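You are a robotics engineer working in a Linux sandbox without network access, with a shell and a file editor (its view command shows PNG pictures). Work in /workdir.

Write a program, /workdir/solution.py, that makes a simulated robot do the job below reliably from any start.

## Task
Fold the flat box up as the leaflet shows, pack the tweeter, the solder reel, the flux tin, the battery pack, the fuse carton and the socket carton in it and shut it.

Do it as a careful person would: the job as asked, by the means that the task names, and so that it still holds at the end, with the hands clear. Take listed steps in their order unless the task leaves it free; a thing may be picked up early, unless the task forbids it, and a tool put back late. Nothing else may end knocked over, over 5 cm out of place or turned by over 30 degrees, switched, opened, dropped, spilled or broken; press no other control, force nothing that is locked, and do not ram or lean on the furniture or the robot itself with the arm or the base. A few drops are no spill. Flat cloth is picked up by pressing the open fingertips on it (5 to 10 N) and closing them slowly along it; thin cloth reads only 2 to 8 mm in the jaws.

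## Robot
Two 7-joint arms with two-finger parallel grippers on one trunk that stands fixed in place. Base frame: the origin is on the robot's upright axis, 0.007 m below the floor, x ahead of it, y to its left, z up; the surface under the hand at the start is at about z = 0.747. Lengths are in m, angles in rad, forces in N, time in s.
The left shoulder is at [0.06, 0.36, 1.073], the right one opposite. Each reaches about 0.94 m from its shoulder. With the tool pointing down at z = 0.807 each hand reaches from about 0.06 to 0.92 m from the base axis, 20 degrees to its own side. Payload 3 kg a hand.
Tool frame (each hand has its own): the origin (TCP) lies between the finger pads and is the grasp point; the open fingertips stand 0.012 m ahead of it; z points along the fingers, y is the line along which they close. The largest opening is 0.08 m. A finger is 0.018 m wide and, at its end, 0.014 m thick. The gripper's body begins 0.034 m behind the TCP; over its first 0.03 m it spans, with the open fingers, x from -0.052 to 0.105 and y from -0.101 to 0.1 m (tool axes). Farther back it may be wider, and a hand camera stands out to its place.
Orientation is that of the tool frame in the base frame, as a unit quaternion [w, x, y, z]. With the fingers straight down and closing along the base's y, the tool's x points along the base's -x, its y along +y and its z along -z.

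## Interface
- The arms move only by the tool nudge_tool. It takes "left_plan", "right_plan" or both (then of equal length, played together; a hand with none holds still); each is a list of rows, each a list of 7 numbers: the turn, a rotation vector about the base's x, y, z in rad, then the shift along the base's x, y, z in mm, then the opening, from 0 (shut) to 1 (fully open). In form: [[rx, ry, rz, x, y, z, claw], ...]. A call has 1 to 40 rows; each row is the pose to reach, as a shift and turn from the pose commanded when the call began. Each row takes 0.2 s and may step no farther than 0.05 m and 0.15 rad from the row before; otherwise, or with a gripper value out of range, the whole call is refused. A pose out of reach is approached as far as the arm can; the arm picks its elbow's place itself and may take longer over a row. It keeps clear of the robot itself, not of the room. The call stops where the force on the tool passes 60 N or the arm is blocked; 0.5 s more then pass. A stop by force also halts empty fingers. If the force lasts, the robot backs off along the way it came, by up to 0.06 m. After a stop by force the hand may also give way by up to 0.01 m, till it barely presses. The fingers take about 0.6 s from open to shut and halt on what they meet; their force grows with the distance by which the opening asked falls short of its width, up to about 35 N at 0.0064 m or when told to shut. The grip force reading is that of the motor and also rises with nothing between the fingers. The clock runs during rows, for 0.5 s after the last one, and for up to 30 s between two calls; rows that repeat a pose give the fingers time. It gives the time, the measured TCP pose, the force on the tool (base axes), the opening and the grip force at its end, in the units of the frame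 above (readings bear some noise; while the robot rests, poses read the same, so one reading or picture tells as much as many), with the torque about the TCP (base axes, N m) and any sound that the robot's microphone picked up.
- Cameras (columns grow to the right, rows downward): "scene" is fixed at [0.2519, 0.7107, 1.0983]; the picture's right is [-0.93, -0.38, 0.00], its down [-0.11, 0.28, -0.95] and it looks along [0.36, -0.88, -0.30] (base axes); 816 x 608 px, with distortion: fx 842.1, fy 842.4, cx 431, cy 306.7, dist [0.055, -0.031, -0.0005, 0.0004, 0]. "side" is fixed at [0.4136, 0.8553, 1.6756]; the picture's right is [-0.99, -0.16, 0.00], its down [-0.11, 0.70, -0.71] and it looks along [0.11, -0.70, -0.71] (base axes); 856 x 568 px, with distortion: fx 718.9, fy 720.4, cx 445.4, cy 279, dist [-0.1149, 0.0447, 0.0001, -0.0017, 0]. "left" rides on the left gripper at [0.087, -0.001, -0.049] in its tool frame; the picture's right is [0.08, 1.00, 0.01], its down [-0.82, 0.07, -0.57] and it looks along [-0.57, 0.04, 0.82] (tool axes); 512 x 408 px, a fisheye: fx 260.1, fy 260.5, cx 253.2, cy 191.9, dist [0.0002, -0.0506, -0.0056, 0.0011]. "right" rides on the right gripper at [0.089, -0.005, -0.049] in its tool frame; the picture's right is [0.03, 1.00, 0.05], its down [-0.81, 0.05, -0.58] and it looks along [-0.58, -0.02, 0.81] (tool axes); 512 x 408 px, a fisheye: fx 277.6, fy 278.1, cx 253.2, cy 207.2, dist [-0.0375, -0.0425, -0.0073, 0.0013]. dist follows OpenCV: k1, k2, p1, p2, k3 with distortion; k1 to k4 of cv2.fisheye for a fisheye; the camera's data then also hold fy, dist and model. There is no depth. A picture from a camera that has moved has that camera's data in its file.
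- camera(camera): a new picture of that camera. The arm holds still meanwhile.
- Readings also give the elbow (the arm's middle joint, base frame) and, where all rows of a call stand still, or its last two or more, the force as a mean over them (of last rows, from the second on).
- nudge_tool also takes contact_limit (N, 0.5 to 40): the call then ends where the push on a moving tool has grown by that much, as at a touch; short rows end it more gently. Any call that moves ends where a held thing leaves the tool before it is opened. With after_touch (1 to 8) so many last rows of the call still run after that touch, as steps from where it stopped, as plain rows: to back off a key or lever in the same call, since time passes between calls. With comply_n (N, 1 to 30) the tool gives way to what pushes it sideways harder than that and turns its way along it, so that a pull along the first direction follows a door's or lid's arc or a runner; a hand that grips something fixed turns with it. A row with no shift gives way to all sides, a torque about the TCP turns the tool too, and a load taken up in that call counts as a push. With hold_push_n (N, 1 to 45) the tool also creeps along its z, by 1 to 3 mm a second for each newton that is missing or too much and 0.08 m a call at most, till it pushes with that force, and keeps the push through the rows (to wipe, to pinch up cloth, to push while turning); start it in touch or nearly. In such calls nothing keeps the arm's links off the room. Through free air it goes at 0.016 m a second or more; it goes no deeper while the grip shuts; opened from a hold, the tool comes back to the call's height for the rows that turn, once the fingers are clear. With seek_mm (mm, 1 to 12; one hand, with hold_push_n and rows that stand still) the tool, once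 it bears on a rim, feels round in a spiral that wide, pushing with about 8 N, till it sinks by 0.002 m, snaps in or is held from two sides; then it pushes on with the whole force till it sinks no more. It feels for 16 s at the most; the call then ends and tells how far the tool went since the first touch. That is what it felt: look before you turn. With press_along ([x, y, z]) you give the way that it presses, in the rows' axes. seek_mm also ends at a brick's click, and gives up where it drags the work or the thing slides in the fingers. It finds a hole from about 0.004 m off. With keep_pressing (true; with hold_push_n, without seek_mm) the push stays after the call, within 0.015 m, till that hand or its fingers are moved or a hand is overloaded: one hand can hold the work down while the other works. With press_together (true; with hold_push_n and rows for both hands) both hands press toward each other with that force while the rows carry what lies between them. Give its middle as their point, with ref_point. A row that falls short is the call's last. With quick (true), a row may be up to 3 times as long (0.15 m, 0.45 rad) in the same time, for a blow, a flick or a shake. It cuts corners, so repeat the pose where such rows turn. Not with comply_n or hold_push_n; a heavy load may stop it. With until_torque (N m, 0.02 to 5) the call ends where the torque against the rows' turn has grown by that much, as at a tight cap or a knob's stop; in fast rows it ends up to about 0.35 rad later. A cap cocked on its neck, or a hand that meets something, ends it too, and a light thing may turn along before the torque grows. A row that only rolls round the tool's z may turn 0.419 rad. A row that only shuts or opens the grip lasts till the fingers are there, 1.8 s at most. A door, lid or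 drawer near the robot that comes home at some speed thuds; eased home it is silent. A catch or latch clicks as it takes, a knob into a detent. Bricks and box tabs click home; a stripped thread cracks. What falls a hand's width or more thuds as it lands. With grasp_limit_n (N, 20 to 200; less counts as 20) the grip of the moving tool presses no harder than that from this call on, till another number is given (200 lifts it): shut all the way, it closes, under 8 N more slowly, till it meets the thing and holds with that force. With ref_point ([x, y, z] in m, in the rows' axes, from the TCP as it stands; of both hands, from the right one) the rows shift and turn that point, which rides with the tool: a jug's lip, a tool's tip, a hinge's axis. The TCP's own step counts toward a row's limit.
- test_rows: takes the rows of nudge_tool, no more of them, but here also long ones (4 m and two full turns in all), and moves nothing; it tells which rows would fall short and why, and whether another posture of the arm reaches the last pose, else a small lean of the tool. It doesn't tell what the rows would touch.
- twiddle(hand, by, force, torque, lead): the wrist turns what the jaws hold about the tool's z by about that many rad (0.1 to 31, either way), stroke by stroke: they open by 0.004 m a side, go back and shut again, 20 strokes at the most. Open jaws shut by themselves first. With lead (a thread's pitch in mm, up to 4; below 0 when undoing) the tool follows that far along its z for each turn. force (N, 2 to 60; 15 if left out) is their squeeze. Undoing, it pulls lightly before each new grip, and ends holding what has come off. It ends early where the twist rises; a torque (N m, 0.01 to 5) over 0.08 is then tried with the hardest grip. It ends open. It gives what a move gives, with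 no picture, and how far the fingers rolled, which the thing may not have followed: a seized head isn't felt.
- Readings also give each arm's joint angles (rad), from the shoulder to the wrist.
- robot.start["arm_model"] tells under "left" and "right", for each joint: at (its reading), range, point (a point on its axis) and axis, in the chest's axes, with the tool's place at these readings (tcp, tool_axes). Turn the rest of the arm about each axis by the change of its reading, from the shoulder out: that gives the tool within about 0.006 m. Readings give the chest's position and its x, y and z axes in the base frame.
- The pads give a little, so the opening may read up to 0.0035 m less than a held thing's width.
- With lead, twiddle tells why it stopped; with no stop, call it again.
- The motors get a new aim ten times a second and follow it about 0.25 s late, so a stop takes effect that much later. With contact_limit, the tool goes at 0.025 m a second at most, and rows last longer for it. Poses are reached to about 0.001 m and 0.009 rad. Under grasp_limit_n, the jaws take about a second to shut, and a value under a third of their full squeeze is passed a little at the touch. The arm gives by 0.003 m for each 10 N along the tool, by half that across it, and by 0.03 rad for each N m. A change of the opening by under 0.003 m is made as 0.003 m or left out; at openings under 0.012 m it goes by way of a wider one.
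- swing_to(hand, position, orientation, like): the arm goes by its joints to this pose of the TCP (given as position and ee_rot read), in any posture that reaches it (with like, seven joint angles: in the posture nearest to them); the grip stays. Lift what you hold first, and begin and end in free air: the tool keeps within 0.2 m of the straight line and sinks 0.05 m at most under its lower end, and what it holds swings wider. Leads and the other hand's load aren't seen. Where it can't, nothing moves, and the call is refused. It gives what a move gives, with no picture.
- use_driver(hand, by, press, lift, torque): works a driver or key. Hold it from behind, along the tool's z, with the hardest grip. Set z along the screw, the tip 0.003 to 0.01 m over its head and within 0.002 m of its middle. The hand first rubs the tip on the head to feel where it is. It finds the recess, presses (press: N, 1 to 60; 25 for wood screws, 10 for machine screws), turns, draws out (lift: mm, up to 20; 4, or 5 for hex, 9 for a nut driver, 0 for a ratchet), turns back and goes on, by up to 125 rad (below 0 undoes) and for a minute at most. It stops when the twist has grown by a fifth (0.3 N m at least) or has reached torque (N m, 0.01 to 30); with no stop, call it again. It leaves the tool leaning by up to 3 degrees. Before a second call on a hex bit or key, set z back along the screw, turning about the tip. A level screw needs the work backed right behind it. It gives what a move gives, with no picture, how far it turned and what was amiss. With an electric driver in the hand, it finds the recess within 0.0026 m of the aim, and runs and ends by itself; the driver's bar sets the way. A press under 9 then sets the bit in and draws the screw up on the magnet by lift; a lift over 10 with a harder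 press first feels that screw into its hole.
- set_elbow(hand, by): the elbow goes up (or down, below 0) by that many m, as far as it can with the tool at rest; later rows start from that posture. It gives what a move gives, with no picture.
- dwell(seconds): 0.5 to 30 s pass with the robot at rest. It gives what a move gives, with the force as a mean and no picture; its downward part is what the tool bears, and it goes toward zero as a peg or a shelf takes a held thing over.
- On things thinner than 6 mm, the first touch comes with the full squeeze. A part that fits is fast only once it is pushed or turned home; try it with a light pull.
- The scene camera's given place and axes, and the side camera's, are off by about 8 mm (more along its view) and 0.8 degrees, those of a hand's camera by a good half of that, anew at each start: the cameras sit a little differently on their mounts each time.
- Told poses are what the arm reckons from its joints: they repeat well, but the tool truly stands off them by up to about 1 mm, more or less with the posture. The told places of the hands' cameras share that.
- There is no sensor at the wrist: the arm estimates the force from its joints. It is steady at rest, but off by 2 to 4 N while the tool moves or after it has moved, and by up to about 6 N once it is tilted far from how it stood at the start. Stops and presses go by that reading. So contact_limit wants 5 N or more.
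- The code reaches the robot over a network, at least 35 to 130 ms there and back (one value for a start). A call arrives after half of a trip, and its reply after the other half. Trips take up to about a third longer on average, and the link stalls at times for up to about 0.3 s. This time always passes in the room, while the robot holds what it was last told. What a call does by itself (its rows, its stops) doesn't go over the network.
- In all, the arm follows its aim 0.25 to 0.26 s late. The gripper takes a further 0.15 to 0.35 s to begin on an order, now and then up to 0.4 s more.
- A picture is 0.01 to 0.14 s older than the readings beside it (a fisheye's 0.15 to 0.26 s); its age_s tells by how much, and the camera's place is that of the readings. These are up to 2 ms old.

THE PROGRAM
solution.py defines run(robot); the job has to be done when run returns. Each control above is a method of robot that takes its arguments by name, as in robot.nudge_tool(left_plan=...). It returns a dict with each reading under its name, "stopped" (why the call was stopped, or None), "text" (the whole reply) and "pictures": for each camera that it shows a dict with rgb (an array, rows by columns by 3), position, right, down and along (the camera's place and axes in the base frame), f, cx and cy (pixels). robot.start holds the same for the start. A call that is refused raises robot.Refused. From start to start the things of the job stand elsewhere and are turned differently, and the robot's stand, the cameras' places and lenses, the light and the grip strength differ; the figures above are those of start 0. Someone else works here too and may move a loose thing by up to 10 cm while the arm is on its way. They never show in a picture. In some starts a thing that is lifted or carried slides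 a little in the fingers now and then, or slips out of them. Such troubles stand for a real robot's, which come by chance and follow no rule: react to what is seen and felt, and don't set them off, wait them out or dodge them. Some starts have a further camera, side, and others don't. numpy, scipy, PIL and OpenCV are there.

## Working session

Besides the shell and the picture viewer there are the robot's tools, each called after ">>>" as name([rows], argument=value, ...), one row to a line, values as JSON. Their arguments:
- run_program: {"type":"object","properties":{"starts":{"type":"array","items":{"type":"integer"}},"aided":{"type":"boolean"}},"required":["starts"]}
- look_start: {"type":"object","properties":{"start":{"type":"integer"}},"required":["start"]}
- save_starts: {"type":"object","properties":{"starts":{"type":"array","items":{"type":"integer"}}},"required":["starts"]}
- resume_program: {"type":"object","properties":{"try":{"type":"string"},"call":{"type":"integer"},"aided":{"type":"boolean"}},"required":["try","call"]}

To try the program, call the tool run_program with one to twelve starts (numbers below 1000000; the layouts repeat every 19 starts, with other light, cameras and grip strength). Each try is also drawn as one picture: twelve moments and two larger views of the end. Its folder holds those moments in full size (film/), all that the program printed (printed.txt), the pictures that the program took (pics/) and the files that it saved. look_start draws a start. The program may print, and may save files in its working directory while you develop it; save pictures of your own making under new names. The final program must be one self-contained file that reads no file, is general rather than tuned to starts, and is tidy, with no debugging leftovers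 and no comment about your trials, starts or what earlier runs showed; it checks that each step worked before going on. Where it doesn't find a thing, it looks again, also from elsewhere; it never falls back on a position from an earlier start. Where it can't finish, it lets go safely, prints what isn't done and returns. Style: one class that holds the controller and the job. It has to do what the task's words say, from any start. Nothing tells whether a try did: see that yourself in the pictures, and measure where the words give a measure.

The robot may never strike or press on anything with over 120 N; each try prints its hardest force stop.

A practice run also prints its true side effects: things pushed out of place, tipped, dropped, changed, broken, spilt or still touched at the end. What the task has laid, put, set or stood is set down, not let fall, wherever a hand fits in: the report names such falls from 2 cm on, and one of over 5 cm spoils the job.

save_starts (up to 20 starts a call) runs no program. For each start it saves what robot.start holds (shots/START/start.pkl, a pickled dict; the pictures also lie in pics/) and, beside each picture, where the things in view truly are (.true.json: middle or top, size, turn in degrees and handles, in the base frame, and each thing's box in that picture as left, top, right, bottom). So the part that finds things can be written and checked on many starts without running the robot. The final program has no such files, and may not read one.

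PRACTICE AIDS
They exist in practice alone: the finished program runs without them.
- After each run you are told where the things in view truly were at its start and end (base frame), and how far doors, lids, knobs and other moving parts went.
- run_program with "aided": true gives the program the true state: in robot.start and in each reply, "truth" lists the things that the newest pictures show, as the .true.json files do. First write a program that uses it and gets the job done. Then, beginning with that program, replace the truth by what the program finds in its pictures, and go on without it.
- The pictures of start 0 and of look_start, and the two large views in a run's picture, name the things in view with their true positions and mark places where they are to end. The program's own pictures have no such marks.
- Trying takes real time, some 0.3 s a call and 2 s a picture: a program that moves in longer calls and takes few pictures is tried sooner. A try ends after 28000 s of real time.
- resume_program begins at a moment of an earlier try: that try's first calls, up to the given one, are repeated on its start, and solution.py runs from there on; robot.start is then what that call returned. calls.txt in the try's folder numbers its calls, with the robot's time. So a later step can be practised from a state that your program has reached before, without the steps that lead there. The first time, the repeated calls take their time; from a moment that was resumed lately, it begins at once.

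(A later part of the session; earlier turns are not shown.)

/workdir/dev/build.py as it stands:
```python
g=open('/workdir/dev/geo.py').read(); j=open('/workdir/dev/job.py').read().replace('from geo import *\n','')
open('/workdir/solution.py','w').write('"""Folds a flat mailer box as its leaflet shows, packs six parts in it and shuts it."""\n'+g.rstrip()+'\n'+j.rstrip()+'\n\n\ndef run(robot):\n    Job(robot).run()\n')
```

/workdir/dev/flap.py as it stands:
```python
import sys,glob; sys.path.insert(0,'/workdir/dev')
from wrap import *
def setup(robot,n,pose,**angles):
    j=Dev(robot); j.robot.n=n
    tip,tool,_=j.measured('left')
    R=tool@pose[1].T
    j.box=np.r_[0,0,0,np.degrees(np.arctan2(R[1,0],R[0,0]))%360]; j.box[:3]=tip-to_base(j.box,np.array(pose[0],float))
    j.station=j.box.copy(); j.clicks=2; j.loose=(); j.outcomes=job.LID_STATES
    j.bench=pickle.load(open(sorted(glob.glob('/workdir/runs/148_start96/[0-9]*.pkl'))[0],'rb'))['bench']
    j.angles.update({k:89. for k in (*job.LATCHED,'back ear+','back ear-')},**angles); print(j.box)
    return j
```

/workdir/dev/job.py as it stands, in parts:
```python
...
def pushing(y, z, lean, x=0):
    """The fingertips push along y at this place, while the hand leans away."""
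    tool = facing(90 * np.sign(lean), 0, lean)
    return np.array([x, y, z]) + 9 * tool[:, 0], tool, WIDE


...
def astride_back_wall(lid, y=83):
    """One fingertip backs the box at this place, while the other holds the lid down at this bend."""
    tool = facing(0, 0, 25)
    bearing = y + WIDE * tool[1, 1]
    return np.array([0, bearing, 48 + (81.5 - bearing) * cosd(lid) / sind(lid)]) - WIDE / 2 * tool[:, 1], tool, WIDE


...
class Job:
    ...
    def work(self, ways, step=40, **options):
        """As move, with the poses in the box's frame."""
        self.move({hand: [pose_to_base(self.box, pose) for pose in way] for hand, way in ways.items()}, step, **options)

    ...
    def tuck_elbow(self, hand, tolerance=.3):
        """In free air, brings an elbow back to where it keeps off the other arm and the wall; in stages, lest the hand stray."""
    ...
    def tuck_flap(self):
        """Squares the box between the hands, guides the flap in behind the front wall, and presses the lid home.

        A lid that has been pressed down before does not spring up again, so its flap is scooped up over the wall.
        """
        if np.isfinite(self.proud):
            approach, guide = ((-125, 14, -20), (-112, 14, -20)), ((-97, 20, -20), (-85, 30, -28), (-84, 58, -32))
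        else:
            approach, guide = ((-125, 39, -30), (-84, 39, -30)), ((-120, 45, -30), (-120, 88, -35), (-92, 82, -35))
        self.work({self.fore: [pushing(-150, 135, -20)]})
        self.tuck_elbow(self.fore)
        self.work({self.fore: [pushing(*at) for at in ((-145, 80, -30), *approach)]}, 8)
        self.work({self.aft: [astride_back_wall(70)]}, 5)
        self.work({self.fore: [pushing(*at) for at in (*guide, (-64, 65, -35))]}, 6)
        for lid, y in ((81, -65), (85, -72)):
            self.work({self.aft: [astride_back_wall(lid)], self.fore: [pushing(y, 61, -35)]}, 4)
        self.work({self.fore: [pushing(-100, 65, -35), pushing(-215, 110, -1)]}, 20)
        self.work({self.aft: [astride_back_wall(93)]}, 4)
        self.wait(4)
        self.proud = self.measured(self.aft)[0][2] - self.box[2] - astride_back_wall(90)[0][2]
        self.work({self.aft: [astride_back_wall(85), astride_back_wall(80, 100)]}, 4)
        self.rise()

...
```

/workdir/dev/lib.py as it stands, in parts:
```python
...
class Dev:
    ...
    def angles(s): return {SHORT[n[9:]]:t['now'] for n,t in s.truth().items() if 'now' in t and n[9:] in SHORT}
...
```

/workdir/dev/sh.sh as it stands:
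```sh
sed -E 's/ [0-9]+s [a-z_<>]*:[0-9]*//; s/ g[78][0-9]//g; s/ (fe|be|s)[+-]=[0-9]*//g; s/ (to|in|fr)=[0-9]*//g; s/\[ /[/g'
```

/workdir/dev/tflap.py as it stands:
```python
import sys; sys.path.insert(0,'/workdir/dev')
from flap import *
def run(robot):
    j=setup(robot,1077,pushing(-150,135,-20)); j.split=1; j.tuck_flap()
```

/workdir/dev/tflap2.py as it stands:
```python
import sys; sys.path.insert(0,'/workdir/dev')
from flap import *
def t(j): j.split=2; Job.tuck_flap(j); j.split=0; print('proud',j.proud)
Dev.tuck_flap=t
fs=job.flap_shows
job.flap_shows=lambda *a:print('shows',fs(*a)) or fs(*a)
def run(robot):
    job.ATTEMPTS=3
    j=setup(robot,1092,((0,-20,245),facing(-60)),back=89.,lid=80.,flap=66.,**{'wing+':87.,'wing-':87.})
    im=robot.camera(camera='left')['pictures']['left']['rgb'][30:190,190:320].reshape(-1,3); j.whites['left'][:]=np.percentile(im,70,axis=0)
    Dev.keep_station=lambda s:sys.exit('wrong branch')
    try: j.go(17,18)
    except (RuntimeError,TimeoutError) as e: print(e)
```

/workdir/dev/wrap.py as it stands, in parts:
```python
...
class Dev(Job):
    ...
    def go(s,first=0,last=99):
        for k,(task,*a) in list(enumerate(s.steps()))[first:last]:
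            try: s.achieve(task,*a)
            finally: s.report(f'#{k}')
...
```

>>> resume_program(try="158_start24701", call=1092, aided=true)

```text
start 24701: the program ran to its end; ended at 1997 s after 85 calls; force stops 0; side effects: none; picture: runs/161_start24701/film.png
truly, at the start (base frame, m): flat box middle [0.558, 0.194, 0.75], turned 145.0 degrees; tweeter middle [0.531, -0.247, 0.758], turned -88.0 degrees; flat box inside top [0.557, 0.193, 0.751], turned 145.0 degrees; solder reel middle [0.562, 0.428, 0.758], turned -79.0 degrees; flux tin middle [0.453, -0.296, 0.757], turned -30.0 degrees; battery pack middle [0.378, 0.327, 0.756], turned 62.0 degrees; fuse carton middle [0.639, 0.432, 0.758], turned -68.0 degrees; socket carton middle [0.649, -0.369, 0.758], turned 143.0 degrees; flat box left lid wing middle [0.53, -0.037, 0.75], turned to 0.0 degrees (shut 90.0, open 0.0); flat box left back ear middle [0.597, 0.041, 0.75], turned to 0.0 degrees (shut 90.0, open 0.0); flat box right front ear middle [0.521, 0.35, 0.75], turned to -0.0 degrees (shut 90.0, open 0.0); flat box wall top middle [0.632, 0.301, 0.75], turned to -0.0 degrees (shut 90.0, open 0.0); flat box front wall middle [0.617, 0.28, 0.75], turned to -0.0 degrees (shut 90.0, open 0.0); flat box inner wall middle [0.646, 0.322, 0.75], turned to 0.0 degrees (shut 90.0, open 0.0); flat box lid middle [0.442, 0.027, 0.75], turned to -0.0 degrees (shut 90.0, open 0.0); flat box lid flap middle [0.388, -0.051, 0.75], turned to 0.0 degrees (shut 90.0, open 0.0)
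truly, at the end (base frame, m): flat box middle [0.561, 0.019, 0.75], turned -173.0 degrees; fuse carton middle [0.499, 0.038, 0.761], turned -173.0 degrees; flat box lid middle [0.562, 0.012, 0.799], turned to 89.7 degrees (shut 90.0, open 0.0); flat box back wall middle [0.571, -0.063, 0.772], turned to 86.9 degrees (shut 90.0, open 0.0); flat box right back ear middle [0.499, -0.067, 0.773], turned to 89.3 degrees (shut 90.0, open 0.0); flat box right lid wing middle [0.469, 0.005, 0.782], turned to 87.4 degrees (shut 90.0, open 0.0); flat box right side middle [0.465, 0.008, 0.772], turned to 89.1 degrees (shut 90.0, open 0.0); flat box left side middle [0.657, 0.031, 0.772], turned to 88.9 degrees (shut 90.0, open 0.0); flat box lid flap middle [0.551, 0.105, 0.798], turned to 23.0 degrees (shut 90.0, open 0.0); flat box wall top middle [0.551, 0.097, 0.795], turned to 85.5 degrees (shut 90.0, open 0.0); flat box front wall middle [0.551, 0.101, 0.772], turned to 89.4 degrees (shut 90.0, open 0.0); flat box right front ear middle [0.484, 0.089, 0.773], turned to 89.6 degrees (shut 90.0, open 0.0); leaflet middle [0.857, 0.198, 0.881], turned -79.0 degrees; blue jack plug middle [0.513, 0.538, 0.755], turned 147.0 degrees; green jack plug middle [0.448, 0.581, 0.755], turned -169.0 degrees; red jack plug middle [0.401, 0.634, 0.755], turned -169.0 degrees
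truly, parts that move: flat box left lid wing turns from 90 (shut) to 0 (open) degrees: 0 at the start, 0 to 0 on the way, 0 at the end; flat box left back ear turns from 90 (shut) to 0 (open) degrees: 0 at the start, 0 to 0 on the way, 0 at the end; flat box right front ear turns from 90 (shut) to 0 (open) degrees: -0 at the start, -0 to 89.6 on the way, 89.6 at the end; flat box wall top turns from 90 (shut) to 0 (open) degrees: -0 at the start, -0 to 85.5 on the way, 85.5 at the end; flat box front wall turns from 90 (shut) to 0 (open) degrees: -0 at the start, -0 to 89.4 on the way, 89.4 at the end; flat box inner wall turns from 90 (shut) to 0 (open) degrees: 0 at the start, 0 to 0 on the way, 0 at the end; flat box lid turns from 90 (shut) to 0 (open) degrees: -0 at the start, -0 to 90.4 on the way, 89.7 at the end; flat box lid flap turns from 90 (shut) to 0 (open) degrees: 0 at the start, 0 to 79.3 on the way, 23 at the end
[559.4  22.  748.2 187.6]
proud 3.336510945532673
proud 1.66560075591196
shows True
proud 0.9901194294101927
shutting the lid
```

```bash
cd /workdir && cp dev/sol_158.py solution.py; grep tuck_flap runs/161_start24701/log.txt | head -26 | sh dev/sh.sh
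```

```text
1105 l[1 -158 132] f[-1 1 1] b[-2 -4 2] y-0
1106 l[1 -133 34] f[-1 -1 1] b[-2 -4 2] y-0
1107 l[-1 -92 34] f[-1 -2 0] b[-2 -1 2] y-0 li=83 fl=65
1108 r[0 47 56] f[-1 3 -2] b[-2 -1 2] y-0 li=81
1109 l[-0 -127 83] f[-1 0 -1] b[-3 -2 2] y-0
1110 l[-1 -76 62] f[0 -14 6] r[-1 52 56] f[-1 11 0] b[-5 4 2] y-0 li=84
1111 l[-2 -77 58] f[2 -12 7] r[-2 53 47] f[1 13 10] b[-5 4 2] y-0 fl=60
1112 l[-1 -80 56] f[-1 -3 1] r[-1 50 41] f[-1 7 7] b[-4 3 2] y-0 ba=88
1113 l[-0 -224 110] f[-1 1 -0] b[-4 1 2] y-0 fl=57
1114 r[-1 48 35] f[3 4 16] b[-4 1 2] y-0 li=87 fl=36
1115 r[-1 48 34] f[2 2 15] b[-4 1 2] y-0 fl=33
1116 r[-1 63 41] f[-1 1 -1] b[-3 1 2] y-0 fl=50 ba=86
1134 l[1 -158 131] f[-1 0 1] b[-2 -3 2] y1
1136 l[0 -134 11] f[-1 1 1] b[-2 -3 2] y1
1137 l[-0 -120 11] f[-1 -1 0] b[-2 -3 2] y1
1138 r[0 47 56] f[-1 2 -0] b[-2 -3 2] y1
1139 l[-0 -93 26] f[-2 -2 0] b[-2 -2 2] y1 li=79 fl=51
1140 l[-1 -73 58] f[-2 -7 -4] r[-1 49 62] f[3 6 9] b[-3 -3 2] y1 li=71 fl=79 ba=84
1141 l[-1 -76 54] f[-2 -8 -6] r[-2 48 59] f[9 8 32] b[-4 -4 2] y1 li=73 fl=78
1142 l[-1 -83 54] f[-5 -11 -7] r[-2 47 56] f[12 6 41] b[-4 -4 3] y1 t1 li=75 fl=63
1143 l[0 -224 110] f[-2 1 1] b[-4 -1 2] y1 li=86 fl=32 ba=87
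1144 r[-1 47 33] f[1 -0 12] b[-3 -1 2] y1 li=90 fl=21
1145 r[-1 47 33] f[0 -0 11] b[-3 -1 2] y1 fl=17
1146 r[-0 64 41] f[-0 1 1] b[-3 -1 2] y1 fl=32
1163 l[-0 -158 132] f[-0 -1 2] b[-2 3 2] y0
1165 l[0 -133 11] f[-1 -0 1] b[-2 3 2] y0
```

```bash
cd /workdir && python - <<'E'
p='dev/job.py'; s=open(p).read()
a=s.index("        if np.isfinite(self.proud):"); b=s.index("        self.work({self.aft: [astride_back_wall(93)]}")
s=s[:a]+'''        if np.isfinite(self.proud):
            lean, approach = -15, [pushing(y, 24, -15) for y in (-130, -108)]
            guide = [pushing(y, z, lean) for y, z in ((-85, 38), (-85, 55), (-63, 55))]
        else:
            lean, approach = -35, [pushing(y, 39, -30) for y in (-125, -84)]
            guide = [pushing(-120, 45, -30)] + [pushing(y, z, lean) for y, z in ((-120, 88), (-92, 82), (-64, 65))]
        self.work({self.fore: [pushing(-150, 135, -20)]})
        self.tuck_elbow(self.fore)
        self.work({self.fore: [pushing(-145, 80, -30), *approach]}, 8)
        self.work({self.aft: [astride_back_wall(70)]}, 5)
        self.work({self.fore: guide}, 6)
        for lid, y in ((81, -65), (85, -72)):
            self.work({self.aft: [astride_back_wall(lid)], self.fore: [pushing(y, 61, lean)]}, 4)
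        self.work({self.fore: [pushing(-100, 65, lean), pushing(-215, 110, -1)]}, 20)
'''+s[b:]
open(p,'w').write(s)
E
cp dev/job.py dev/job_ctx19e.py; sed -i "s/    try: j.go(17,18)/    j.proud=5.\n    try: j.go(17,18)/" dev/tflap2.py && cp dev/tflap2.py solution.py
```

```text
(no output)
```

>>> resume_program(try="158_start24701", call=1092, aided=true)

```text
start 24701: the program ran to its end; ended at 1913 s after 36 calls; force stops 0; side effects: none; picture: runs/162_start24701/film.png
truly, at the start (base frame, m): flat box middle [0.558, 0.194, 0.75], turned 145.0 degrees; tweeter middle [0.531, -0.247, 0.758], turned -88.0 degrees; flat box inside top [0.557, 0.193, 0.751], turned 145.0 degrees; solder reel middle [0.562, 0.428, 0.758], turned -79.0 degrees; flux tin middle [0.453, -0.296, 0.757], turned -30.0 degrees; battery pack middle [0.378, 0.327, 0.756], turned 62.0 degrees; fuse carton middle [0.639, 0.432, 0.758], turned -68.0 degrees; socket carton middle [0.649, -0.369, 0.758], turned 143.0 degrees; flat box left lid wing middle [0.53, -0.037, 0.75], turned to 0.0 degrees (shut 90.0, open 0.0); flat box left back ear middle [0.597, 0.041, 0.75], turned to 0.0 degrees (shut 90.0, open 0.0); flat box right front ear middle [0.521, 0.35, 0.75], turned to -0.0 degrees (shut 90.0, open 0.0); flat box wall top middle [0.632, 0.301, 0.75], turned to -0.0 degrees (shut 90.0, open 0.0); flat box front wall middle [0.617, 0.28, 0.75], turned to -0.0 degrees (shut 90.0, open 0.0); flat box inner wall middle [0.646, 0.322, 0.75], turned to 0.0 degrees (shut 90.0, open 0.0); flat box lid middle [0.442, 0.027, 0.75], turned to -0.0 degrees (shut 90.0, open 0.0); flat box lid flap middle [0.388, -0.051, 0.75], turned to 0.0 degrees (shut 90.0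, open 0.0)
truly, at the end (base frame, m): flat box middle [0.559, 0.019, 0.75], turned -173.0 degrees; flat box inside top [0.56, 0.017, 0.751], turned -173.0 degrees; fuse carton middle [0.498, 0.036, 0.761], turned -172.0 degrees; flat box lid middle [0.56, 0.011, 0.794], turned to 93.2 degrees (shut 90.0, open 0.0); flat box wall top middle [0.55, 0.097, 0.795], turned to 85.5 degrees (shut 90.0, open 0.0); flat box lid flap middle [0.551, 0.088, 0.775], turned to 86.3 degrees (shut 90.0, open 0.0); flat box inner wall middle [0.55, 0.093, 0.773], turned to 93.5 degrees (shut 90.0, open 0.0); flat box front wall middle [0.549, 0.1, 0.772], turned to 89.4 degrees (shut 90.0, open 0.0); flat box right lid wing middle [0.468, 0.003, 0.777], turned to 87.5 degrees (shut 90.0, open 0.0); flat box right side middle [0.463, 0.007, 0.772], turned to 89.2 degrees (shut 90.0, open 0.0); flat box left side middle [0.656, 0.031, 0.772], turned to 89.2 degrees (shut 90.0, open 0.0); flat box back wall middle [0.57, -0.064, 0.772], turned to 87.2 degrees (shut 90.0, open 0.0); leaflet middle [0.857, 0.198, 0.881], turned -79.0 degrees
truly, parts that move: flat box left lid wing turns from 90 (shut) to 0 (open) degrees: 0 at the start, 0 to 0 on the way, 0 at the end; flat box left back ear turns from 90 (shut) to 0 (open) degrees: 0 at the start, 0 to 0 on the way, 0 at the end; flat box right front ear turns from 90 (shut) to 0 (open) degrees: -0 at the start, -0 to -0 on the way, -0 at the end; flat box wall top turns from 90 (shut) to 0 (open) degrees: -0 at the start, -0 to 85.5 on the way, 85.5 at the end; flat box front wall turns from 90 (shut) to 0 (open) degrees: -0 at the start, -0 to 89.4 on the way, 89.4 at the end; flat box inner wall turns from 90 (shut) to 0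 (open) degrees: 0 at the start, 0 to 93.5 on the way, 93.5 at the end; flat box lid turns from 90 (shut) to 0 (open) degrees: -0 at the start, -0 to 93.2 on the way, 93.2 at the end; flat box lid flap turns from 90 (shut) to 0 (open) degrees: 0 at the start, 0 to 105.5 on the way, 86.3 at the end
[559.4  22.  748.2 187.6]
proud -1.3427547624808582
shows False
```

```bash
cd /workdir && cp dev/sol_158.py solution.py; grep tuck_flap runs/162_start24701/log.txt | head -13 | tail -10 | sh dev/sh.sh
```

```text
1107 l[-0 -117 22] f[-2 -0 -0] b[-2 -4 2] y-0
1108 r[0 46 57] f[-3 2 -1] b[-2 -4 2] y-0
1109 l[-0 -94 52] f[1 1 -0] b[-3 -3 2] y-0 li=76 fl=64
1110 l[-0 -73 52] f[-2 -3 -2] b[-3 -3 2] y-0 li=73 fl=99 ba=85
1111 l[-0 -75 59] f[-0 -4 0] r[-1 48 45] f[-1 2 5] b[-3 -1 2] y-0 li=83 fl=106
1112 l[-0 -80 59] f[-0 1 0] r[-1 47 40] f[-2 3 4] b[-3 -1 2] y-0 li=86 fl=90 ba=86
1113 l[0 -224 110] f[-2 1 0] b[-3 -1 2] y-0
1114 r[-1 47 30] f[0 2 8] b[-3 -1 2] y-0 li=93 fl=87
1115 b[-3 -1 2] y-0
1116 r[0 64 41] f[-0 1 1] b[-2 -1 2] y-0
```

```bash
cd /workdir && sed 's/j.split=1; j.tuck_flap()/j.tuck_flap(); j.robot.camera(camera="scene"); print(j.proud,j.true_angles()["flap"])/' dev/tflap.py > solution.py
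```

```text
(no output)
```

>>> resume_program(try="158_start24701", call=1077, aided=true)

```text
start 24701: the program ran to its end; ended at 1850 s after 12 calls; force stops 0; side effects: none; picture: runs/163_start24701/film.png
truly, at the start (base frame, m): flat box middle [0.558, 0.194, 0.75], turned 145.0 degrees; tweeter middle [0.531, -0.247, 0.758], turned -88.0 degrees; flat box inside top [0.557, 0.193, 0.751], turned 145.0 degrees; solder reel middle [0.562, 0.428, 0.758], turned -79.0 degrees; flux tin middle [0.453, -0.296, 0.757], turned -30.0 degrees; battery pack middle [0.378, 0.327, 0.756], turned 62.0 degrees; fuse carton middle [0.639, 0.432, 0.758], turned -68.0 degrees; socket carton middle [0.649, -0.369, 0.758], turned 143.0 degrees; flat box left lid wing middle [0.53, -0.037, 0.75], turned to 0.0 degrees (shut 90.0, open 0.0); flat box left back ear middle [0.597, 0.041, 0.75], turned to 0.0 degrees (shut 90.0, open 0.0); flat box right front ear middle [0.521, 0.35, 0.75], turned to -0.0 degrees (shut 90.0, open 0.0); flat box wall top middle [0.632, 0.301, 0.75], turned to -0.0 degrees (shut 90.0, open 0.0); flat box front wall middle [0.617, 0.28, 0.75], turned to -0.0 degrees (shut 90.0, open 0.0); flat box inner wall middle [0.646, 0.322, 0.75], turned to 0.0 degrees (shut 90.0, open 0.0); flat box lid middle [0.442, 0.027, 0.75], turned to -0.0 degrees (shut 90.0, open 0.0); flat box lid flap middle [0.388, -0.051, 0.75], turned to 0.0 degrees (shut 90.0, open 0.0)
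truly, at the end (base frame, m): flat box middle [0.559, 0.025, 0.75], turned -173.0 degrees; flat box inside top [0.559, 0.024, 0.751], turned -173.0 degrees; solder reel middle [0.612, -0.007, 0.761], turned -121.0 degrees; flux tin middle [0.512, -0.022, 0.76], turned -6.0 degrees; battery pack middle [0.553, 0.047, 0.759], turned 7.0 degrees; fuse carton middle [0.496, 0.042, 0.761], turned -172.0 degrees; socket carton middle [0.61, 0.056, 0.761], turned -174.0 degrees; flat box back wall middle [0.569, -0.056, 0.772], turned to 89.6 degrees (shut 90.0, open 0.0); flat box lid middle [0.559, 0.02, 0.795], turned to 90.5 degrees (shut 90.0, open 0.0); flat box right back ear middle [0.497, -0.061, 0.773], turned to 90.9 degrees (shut 90.0, open 0.0); flat box right lid wing middle [0.467, 0.012, 0.777], turned to 87.4 degrees (shut 90.0, open 0.0); flat box left lid wing middle [0.651, 0.034, 0.777], turned to 87.4 degrees (shut 90.0, open 0.0); flat box right side middle [0.462, 0.013, 0.772], turned to 89.1 degrees (shut 90.0, open 0.0); flat box left side middle [0.655, 0.037, 0.772], turned to 89.0 degrees (shut 90.0, open 0.0); flat box wall top middle [0.549, 0.103, 0.795], turned to 85.5 degrees (shut 90.0, open 0.0); flat box lid flap middle [0.55, 0.096, 0.776], turned to 89.6 degrees (shut 90.0, open 0.0)
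truly, parts that move: flat box left lid wing turns from 90 (shut) to 0 (open) degrees: 0 at the start, 0 to 87.4 on the way, 87.4 at the end; flat box left back ear turns from 90 (shut) to 0 (open) degrees: 0 at the start, 0 to 0 on the way, 0 at the end; flat box right front ear turns from 90 (shut) to 0 (open) degrees: -0 at the start, -0 to 89.6 on the way, 89.6 at the end; flat box wall top turns from 90 (shut) to 0 (open) degrees: -0 at the start, -0 to 85.5 on the way, 85.5 at the end; flat box front wall turns from 90 (shut) to 0 (open) degrees: -0 at the start, -0 to 89.7 on the way, 89.3 at the end; flat box inner wall turns from 90 (shut) to 0 (open) degrees: 0 at the start, 0 to 0 on the way, 0 at the end; flat box lid turns from 90 (shut) to 0 (open) degrees: -0 at the start, -0 to 90.5 on the way, 90.5 at the end; flat box lid flap turns from 90 (shut) to 0 (open) degrees: 0 at the start, 0 to 114.1 on the way, 89.6 at the end
[557.8  23.1 748.1 185.7]
-0.8795872135064471 89.6
```

```bash
cd /workdir && sed -n 4,8p runs/163_start24701/log.txt | sh dev/sh.sh; cat > solution.py <<'E'
import sys; sys.path.insert(0,'/workdir/dev')
from wrap import *
def run(robot):
    j=Dev(robot)
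    try: j.go(0,2); j.go(3,4); j.angles['side+']=40.; j.go(4,5)
    except (RuntimeError,TimeoutError) as e: print('FAILED',e)
    print(j.angles['side+'],j.angles['side-'])
E
cp solution.py dev/tside.py
```

```text
1081 l[0 -72 60] f[-0 -4 1] b[-2 -1 2] y2 fl=112
1082 l[-0 -73 56] f[-1 -4 1] r[-1 47 47] f[2 5 11] b[-2 -1 2] y2 li=77 fl=114
1083 l[0 -79 56] f[-0 -2 0] r[-2 47 41] f[-0 4 9] b[-2 -1 2] y1 ba=89 li=83 fl=93
1084 l[-0 -224 111] f[-1 -0 0] r[-1 47 41] f[-1 2 8] b[-2 -1 2] y1
1085 r[-1 46 31] f[-2 2 9] b[-2 -1 2] y1 li=90 fl=90
```

>>> run_program(starts=[15202], aided=true)

```text
start 15202: the program ran to its end; ended at 534 s after 323 calls; force stops 2, the hardest at 67 N; side effects: none; picture: runs/164_start15202/film.png
truly, at the start (base frame, m): flat box middle [0.519, -0.024, 0.74], turned -169.0 degrees; tweeter middle [0.42, 0.284, 0.749], turned -144.0 degrees; flat box inside top [0.519, -0.025, 0.741], turned -169.0 degrees; solder reel middle [0.726, 0.275, 0.748], turned -28.0 degrees; flux tin middle [0.607, 0.236, 0.747], turned -136.0 degrees; battery pack middle [0.564, -0.469, 0.746], turned -157.0 degrees; fuse carton middle [0.742, -0.351, 0.747], turned 104.0 degrees; socket carton middle [0.7, -0.451, 0.748], turned 147.0 degrees; flat box lid flap middle [0.574, -0.316, 0.74], turned to 0.0 degrees (shut 90.0, open 0.0); flat box left front ear middle [0.616, 0.103, 0.74], turned to -0.0 degrees (shut 90.0, open 0.0); flat box inner wall middle [0.49, 0.129, 0.74], turned to 0.0 degrees (shut 90.0, open 0.0); flat box wall top middle [0.495, 0.104, 0.74], turned to -0.0 degrees (shut 90.0, open 0.0); flat box lid middle [0.557, -0.224, 0.74], turned to 0.0 degrees (shut 90.0, open 0.0); flat box front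 wall middle [0.5, 0.079, 0.74], turned to -0.0 degrees (shut 90.0, open 0.0); flat box right lid wing middle [0.45, -0.247, 0.74], turned to 0.0 degrees (shut 90.0, open 0.0); flat box left lid wing middle [0.665, -0.206, 0.74], turned to 0.0 degrees (shut 90.0, open 0.0)
truly, at the end (base frame, m): flat box middle [0.508, 0.031, 0.74], turned 179.0 degrees; tweeter middle [0.437, 0.303, 0.749], turned -142.0 degrees; flat box inside top [0.508, 0.029, 0.741], turned 179.0 degrees; solder reel middle [0.726, 0.275, 0.748], turned -28.0 degrees; flux tin middle [0.644, 0.26, 0.747], turned -128.0 degrees; battery pack middle [0.564, -0.469, 0.746], turned -157.0 degrees; fuse carton middle [0.742, -0.351, 0.747], turned 104.0 degrees; socket carton middle [0.7, -0.451, 0.748], turned 147.0 degrees; flat box right front ear middle [0.407, 0.139, 0.762], turned to -8.3 degrees (shut 90.0, open 0.0); flat box wall top middle [0.511, 0.161, 0.74], turned to 0.1 degrees (shut 90.0, open 0.0); flat box inner wall middle [0.511, 0.186, 0.74], turned to 0.1 degrees (shut 90.0, open 0.0); flat box front wall middle [0.51, 0.135, 0.74], turned to 0.0 degrees (shut 90.0, open 0.0); flat box left front ear middle [0.612, 0.135, 0.762], turned to -5.0 degrees (shut 90.0, open 0.0); flat box lid middle [0.504, -0.173, 0.74], turned to -0.0 degrees (shut 90.0, open 0.0); flat box left lid wing middle [0.613, -0.178, 0.74], turned to 0.0 degrees (shut 90.0, open 0.0); flat box lid flap middle [0.502, -0.267, 0.74], turned to 0.0 degrees (shut 90.0, open 0.0)
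truly, parts that move: flat box lid flap turns from 90 (shut) to 0 (open) degrees: 0 at the start, 0 to 0 on the way, 0 at the end; flat box left front ear turns from 90 (shut) to 0 (open) degrees: -0 at the start, -17.8 to -0 on the way, -5 at the end; flat box inner wall turns from 90 (shut) to 0 (open) degrees: 0 at the start, 0 to 0.1 on the way, 0.1 at the end; flat box wall top turns from 90 (shut) to 0 (open) degrees: -0 at the start, -0 to 0.1 on the way, 0.1 at the end; flat box lid turns from 90 (shut) to 0 (open) degrees: 0 at the start, 0 to 0.2 on the way, -0 at the end; flat box front wall turns from 90 (shut) to 0 (open) degrees: -0 at the start, -0.1 to 0.3 on the way, 0 at the end; flat box right lid wing turns from 90 (shut) to 0 (open) degrees: 0 at the start, 0 to 0 on the way, 0 at the end; flat box left lid wing turns from 90 (shut) to 0 (open) degrees: 0 at the start, 0 to 0 on the way, 0 at the end
Setback in moving the flux tin aside: the flux tin was missed
Setback in folding the far side: stopped in row 3 (left hand): the force on the tool passed its limit at 60 N (the readings are from after the stop); the commanded pose is now the measured one
Setback in folding the far side: stopped in row 4 (left hand): the force on the tool passed its limit at 67 N (the readings are from after the stop); the commanded pose is now the measured one
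82.78185828274815 81.59767731206124
```

```bash
cd /workdir && python dev/build.py && cp solution.py dev/sol_165.py && python -m py_compile solution.py && echo built
```

```text
built
```

```bash
cd /workdir && cmp solution.py dev/sol_165.py && echo same && wc -l solution.py && python -m py_compile solution.py && echo ok
```

```text
same
1493 solution.py
ok
```

>>> run_program(starts=[32301,33255,34202,35154,36106,37058,38011,38963,39915,40867,41800,42757])

```text
start 32301: the program ran to its end; ended at 2161 s after 1248 calls; force stops 0; side effects: none; picture: runs/165_start32301/film.png
truly, at the start (base frame, m): flat box middle [0.558, 0.194, 0.75], turned 145.0 degrees; tweeter middle [0.531, -0.247, 0.758], turned -88.0 degrees; flat box inside top [0.557, 0.193, 0.751], turned 145.0 degrees; solder reel middle [0.562, 0.428, 0.758], turned -79.0 degrees; flux tin middle [0.453, -0.296, 0.757], turned -30.0 degrees; battery pack middle [0.378, 0.327, 0.756], turned 62.0 degrees; fuse carton middle [0.639, 0.432, 0.758], turned -68.0 degrees; socket carton middle [0.649, -0.369, 0.758], turned 143.0 degrees; flat box left lid wing middle [0.53, -0.037, 0.75], turned to 0.0 degrees (shut 90.0, open 0.0); flat box inner wall middle [0.646, 0.322, 0.75], turned to 0.0 degrees (shut 90.0, open 0.0); flat box wall top middle [0.632, 0.301, 0.75], turned to -0.0 degrees (shut 90.0, open 0.0); flat box right front ear middle [0.521, 0.35, 0.75], turned to -0.0 degrees (shut 90.0, open 0.0); flat box front wall middle [0.617, 0.28, 0.75], turned to -0.0 degrees (shut 90.0, open 0.0); flat box right side middle [0.46, 0.262, 0.75], turned to 0.0 degrees (shut 90.0, open 0.0); flat box left back ear middle [0.597, 0.041, 0.75], turned to 0.0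 degrees (shut 90.0, open 0.0); flat box lid flap middle [0.388, -0.051, 0.75], turned to 0.0 degrees (shut 90.0, open 0.0)
truly, at the end (base frame, m): flat box middle [0.563, 0.025, 0.75], turned -174.0 degrees; tweeter middle [0.568, -0.017, 0.761], turned -94.0 degrees; flat box inside top [0.563, 0.024, 0.751], turned -174.0 degrees; solder reel middle [0.616, -0.008, 0.761], turned -121.0 degrees; flux tin middle [0.518, -0.022, 0.76], turned -7.0 degrees; battery pack middle [0.557, 0.046, 0.759], turned 7.0 degrees; fuse carton middle [0.504, 0.041, 0.761], turned -174.0 degrees; socket carton middle [0.615, 0.052, 0.761], turned -174.0 degrees; flat box lid middle [0.563, 0.02, 0.793], turned to 91.9 degrees (shut 90.0, open 0.0); flat box wall top middle [0.554, 0.103, 0.795], turned to 84.8 degrees (shut 90.0, open 0.0); flat box lid flap middle [0.555, 0.096, 0.773], turned to 88.2 degrees (shut 90.0, open 0.0); flat box inner wall middle [0.554, 0.099, 0.773], turned to 94.3 degrees (shut 90.0, open 0.0); flat box front wall middle [0.554, 0.107, 0.772], turned to 89.4 degrees (shut 90.0, open 0.0); flat box right lid wing middle [0.471, 0.012, 0.776], turned to 87.5 degrees (shut 90.0, open 0.0); flat box left lid wing middle [0.655, 0.033, 0.776], turned to 87.5 degrees (shut 90.0, open 0.0); flat box right front ear middle [0.486, 0.096, 0.773], turned to 89.6 degrees (shut 90.0, open 0.0)
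truly, parts that move: flat box left lid wing turns from 90 (shut) to 0 (open) degrees: 0 at the start, 0 to 106.1 on the way, 87.5 at the end; flat box inner wall turns from 90 (shut) to 0 (open) degrees: 0 at the start, 0 to 109.3 on the way, 94.3 at the end; flat box wall top turns from 90 (shut) to 0 (open) degrees: -0 at the start, -0 to 98.8 on the way, 84.8 at the end; flat box right front ear turns from 90 (shut) to 0 (open) degrees: -0 at the start, -10.1 to 141.5 on the way, 89.6 at the end; flat box front wall turns from 90 (shut) to 0 (open) degrees: -0 at the start, -0 to 93.5 on the way, 89.4 at the end; flat box right side turns from 90 (shut) to 0 (open) degrees: 0 at the start, 0 to 141.6 on the way, 89.3 at the end; flat box left back ear turns from 90 (shut) to 0 (open) degrees: 0 at the start, -12.5 to 158.9 on the way, 91.9 at the end; flat box lid flap turns from 90 (shut) to 0 (open) degrees: 0 at the start, 0 to 122.7 on the way, 88.2 at the end
The box is folded, packed and shut.

start 33255: the program ran to its end; ended at 2212 s after 1284 calls; force stops 0; side effects: none; picture: runs/165_start33255/film.png
truly, at the start (base frame, m): flat box middle [0.532, 0.061, 0.736], turned -176.0 degrees; tweeter middle [0.587, 0.359, 0.745], turned 160.0 degrees; flat box inside top [0.532, 0.059, 0.738], turned -176.0 degrees; solder reel middle [0.679, -0.215, 0.745], turned 140.0 degrees; flux tin middle [0.504, 0.292, 0.744], turned -41.0 degrees; battery pack middle [0.394, -0.275, 0.742], turned -67.0 degrees; fuse carton middle [0.61, 0.291, 0.744], turned -178.0 degrees; socket carton middle [0.552, -0.312, 0.744], turned 127.0 degrees; flat box lid middle [0.546, -0.142, 0.736], turned to 0.0 degrees (shut 90.0, open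 0.0); flat box inner wall middle [0.521, 0.216, 0.736], turned to 0.0 degrees (shut 90.0, open 0.0); flat box right lid wing middle [0.437, -0.152, 0.736], turned to 0.0 degrees (shut 90.0, open 0.0); flat box back wall middle [0.539, -0.043, 0.736], turned to -0.0 degrees (shut 90.0, open 0.0); flat box wall top middle [0.523, 0.191, 0.736], turned to -0.0 degrees (shut 90.0, open 0.0); flat box lid flap middle [0.553, -0.236, 0.736], turned to 0.0 degrees (shut 90.0, open 0.0); flat box right back ear middle [0.421, -0.051, 0.736], turned to 0.0 degrees (shut 90.0, open 0.0); flat box front wall middle [0.525, 0.165, 0.736], turned to -0.0 degrees (shut 90.0, open 0.0)
truly, at the end (base frame, m): flat box middle [0.528, 0.055, 0.736], turned 179.0 degrees; tweeter middle [0.529, 0.013, 0.748], turned 148.0 degrees; flat box inside top [0.528, 0.053, 0.738], turned 179.0 degrees; solder reel middle [0.574, 0.017, 0.748], turned 81.0 degrees; flux tin middle [0.477, 0.014, 0.747], turned -5.0 degrees; battery pack middle [0.525, 0.079, 0.745], turned -1.0 degrees; fuse carton middle [0.469, 0.081, 0.747], turned 179.0 degrees; socket carton middle [0.583, 0.079, 0.747], turned 179.0 degrees; flat box lid middle [0.528, 0.049, 0.78], turned to 92.5 degrees (shut 90.0, open 0.0); flat box wall top middle [0.529, 0.133, 0.781], turned to 87.9 degrees (shut 90.0, open 0.0); flat box lid flap middle [0.529, 0.125, 0.761], turned to 87.3 degrees (shut 90.0, open 0.0); flat box inner wall middle [0.529, 0.129, 0.759], turned to 91.2 degrees (shut 90.0, open 0.0); flat box front wall middle [0.529, 0.137, 0.759], turned to 89.3 degrees (shut 90.0, open 0.0); flat box left lid wing middle [0.621, 0.05, 0.763], turned to 87.5 degrees (shut 90.0, open 0.0); flat box right lid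 wing middle [0.435, 0.052, 0.763], turned to 87.5 degrees (shut 90.0, open 0.0); flat box left front ear middle [0.597, 0.132, 0.759], turned to 89.6 degrees (shut 90.0, open 0.0)
truly, parts that move: flat box lid turns from 90 (shut) to 0 (open) degrees: 0 at the start, -0.2 to 92.5 on the way, 92.5 at the end; flat box inner wall turns from 90 (shut) to 0 (open) degrees: 0 at the start, 0 to 109.3 on the way, 91.2 at the end; flat box right lid wing turns from 90 (shut) to 0 (open) degrees: 0 at the start, 0 to 112.9 on the way, 87.5 at the end; flat box back wall turns from 90 (shut) to 0 (open) degrees: -0 at the start, -0 to 90.6 on the way, 88.3 at the end; flat box wall top turns from 90 (shut) to 0 (open) degrees: -0 at the start, -0 to 98.5 on the way, 87.9 at the end; flat box lid flap turns from 90 (shut) to 0 (open) degrees: 0 at the start, 0 to 120.7 on the way, 87.3 at the end; flat box right back ear turns from 90 (shut) to 0 (open) degrees: 0 at the start, -21.2 to 157.8 on the way, 91.5 at the end; flat box front wall turns from 90 (shut) to 0 (open) degrees: -0 at the start, -0 to 93.4 on the way, 89.3 at the end
Setback in packing the tweeter: the tweeter was missed
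The box is folded, packed and shut.

start 34202: the program ran to its end; ended at 2059 s after 1126 calls; force stops 1, the hardest at 60 N; side effects: none; picture: runs/165_start34202/film.png
truly, at the start (base frame, m): flat box middle [0.519, -0.024, 0.74], turned -169.0 degrees; tweeter middle [0.42, 0.284, 0.749], turned -144.0 degrees; flat box inside top [0.519, -0.025, 0.741], turned -169.0 degrees; solder reel middle [0.726, 0.275, 0.748], turned -28.0 degrees; flux tin middle [0.607, 0.236, 0.747], turned -136.0 degrees; battery pack middle [0.564, -0.469, 0.746], turned -157.0 degrees; fuse carton middle [0.742, -0.351, 0.747], turned 104.0 degrees; socket carton middle [0.7, -0.451, 0.748], turned 147.0 degrees; flat box left front ear middle [0.616, 0.103, 0.74], turned to -0.0 degrees (shut 90.0, open 0.0); flat box inner wall middle [0.49, 0.129, 0.74], turned to 0.0 degrees (shut 90.0, open 0.0); flat box wall top middle [0.495, 0.104, 0.74], turned to -0.0 degrees (shut 90.0, open 0.0); flat box lid flap middle [0.574, -0.316, 0.74], turned to 0.0 degrees (shut 90.0, open 0.0); flat box front wall middle [0.5, 0.079, 0.74], turned to -0.0 degrees (shut 90.0, open 0.0); leaflet middle [0.895, 0.092, 0.871], turned -92.0 degrees; flat box left side middle [0.636, -0.002, 0.74], turned to 0.0 degrees (shut 90.0, open 0.0); flat box lid middle [0.557, -0.224, 0.74], turned to 0.0 degrees (shut 90.0, open 0.0)
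truly, at the end (base frame, m): flat box middle [0.558, 0.055, 0.74], turned -179.0 degrees; tweeter middle [0.56, 0.015, 0.752], turned -132.0 degrees; flat box inside top [0.558, 0.053, 0.741], turned -179.0 degrees; solder reel middle [0.608, 0.019, 0.751], turned -52.0 degrees; flux tin middle [0.509, 0.015, 0.75], turned -115.0 degrees; battery pack middle [0.556, 0.078, 0.749], turned -179.0 degrees; fuse carton middle [0.501, 0.079, 0.75], turned -179.0 degrees; socket carton middle [0.615, 0.081, 0.751], turned -179.0 degrees; flat box lid middle [0.559, 0.049, 0.784], turned to 92.9 degrees (shut 90.0, open 0.0); flat box wall top middle [0.556, 0.134, 0.785], turned to 87.3 degrees (shut 90.0, open 0.0); flat box lid flap middle [0.557, 0.126, 0.765], turned to 86.8 degrees (shut 90.0, open 0.0); flat box inner wall middle [0.556, 0.13, 0.763], turned to 91.8 degrees (shut 90.0, open 0.0); flat box front wall middle [0.556, 0.137, 0.762], turned to 89.3 degrees (shut 90.0, open 0.0); flat box left lid wing middle [0.651, 0.054, 0.766], turned to 87.5 degrees (shut 90.0, open 0.0); flat box right lid wing middle [0.466, 0.049, 0.766], turned to 87.5 degrees (shut 90.0, open 0.0); flat box left front ear middle [0.625, 0.135, 0.763], turned to 89.6 degrees (shut 90.0, open 0.0)
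truly, parts that move: flat box left front ear turns from 90 (shut) to 0 (open) degrees: -0 at the start, -16.3 to 139.5 on the way, 89.6 at the end; flat box inner wall turns from 90 (shut) to 0 (open) degrees: 0 at the start, 0 to 109.1 on the way, 91.8 at the end; flat box wall top turns from 90 (shut) to 0 (open) degrees: -0 at the start, -0 to 98.8 on the way, 87.3 at the end; flat box lid flap turns from 90 (shut) to 0 (open) degrees: 0 at the start, 0 to 123.4 on the way, 86.8 at the end; flat box front wall turns from 90 (shut) to 0 (open) degrees: -0 at the start, -0 to 93.8 on the way, 89.3 at the end; flat box left side turns from 90 (shut) to 0 (open) degrees: 0 at the start, 0 to 143.6 on the way, 89.2 at the end; flat box lid turns from 90 (shut) to 0 (open) degrees: 0 at the start, -0.1 to 92.9 on the way, 92.9 at the end; flat box right lid wing turns from 90 (shut) to 0 (open) degrees: 0 at the start, 0 to 109.9 on the way, 87.5 at the end
Setback in folding the far wing: stopped in row 4 (left hand): the force on the tool passed its limit at 60 N (the readings are from after the stop); the commanded pose is now the measured one
Setback in packing the flux tin: the flux tin was missed
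The box is folded, packed and shut.

start 35154: the program ran to its end; ended at 2366 s after 1274 calls; force stops 1, the hardest at 69 N; side effects: none; picture: runs/165_start35154/film.png
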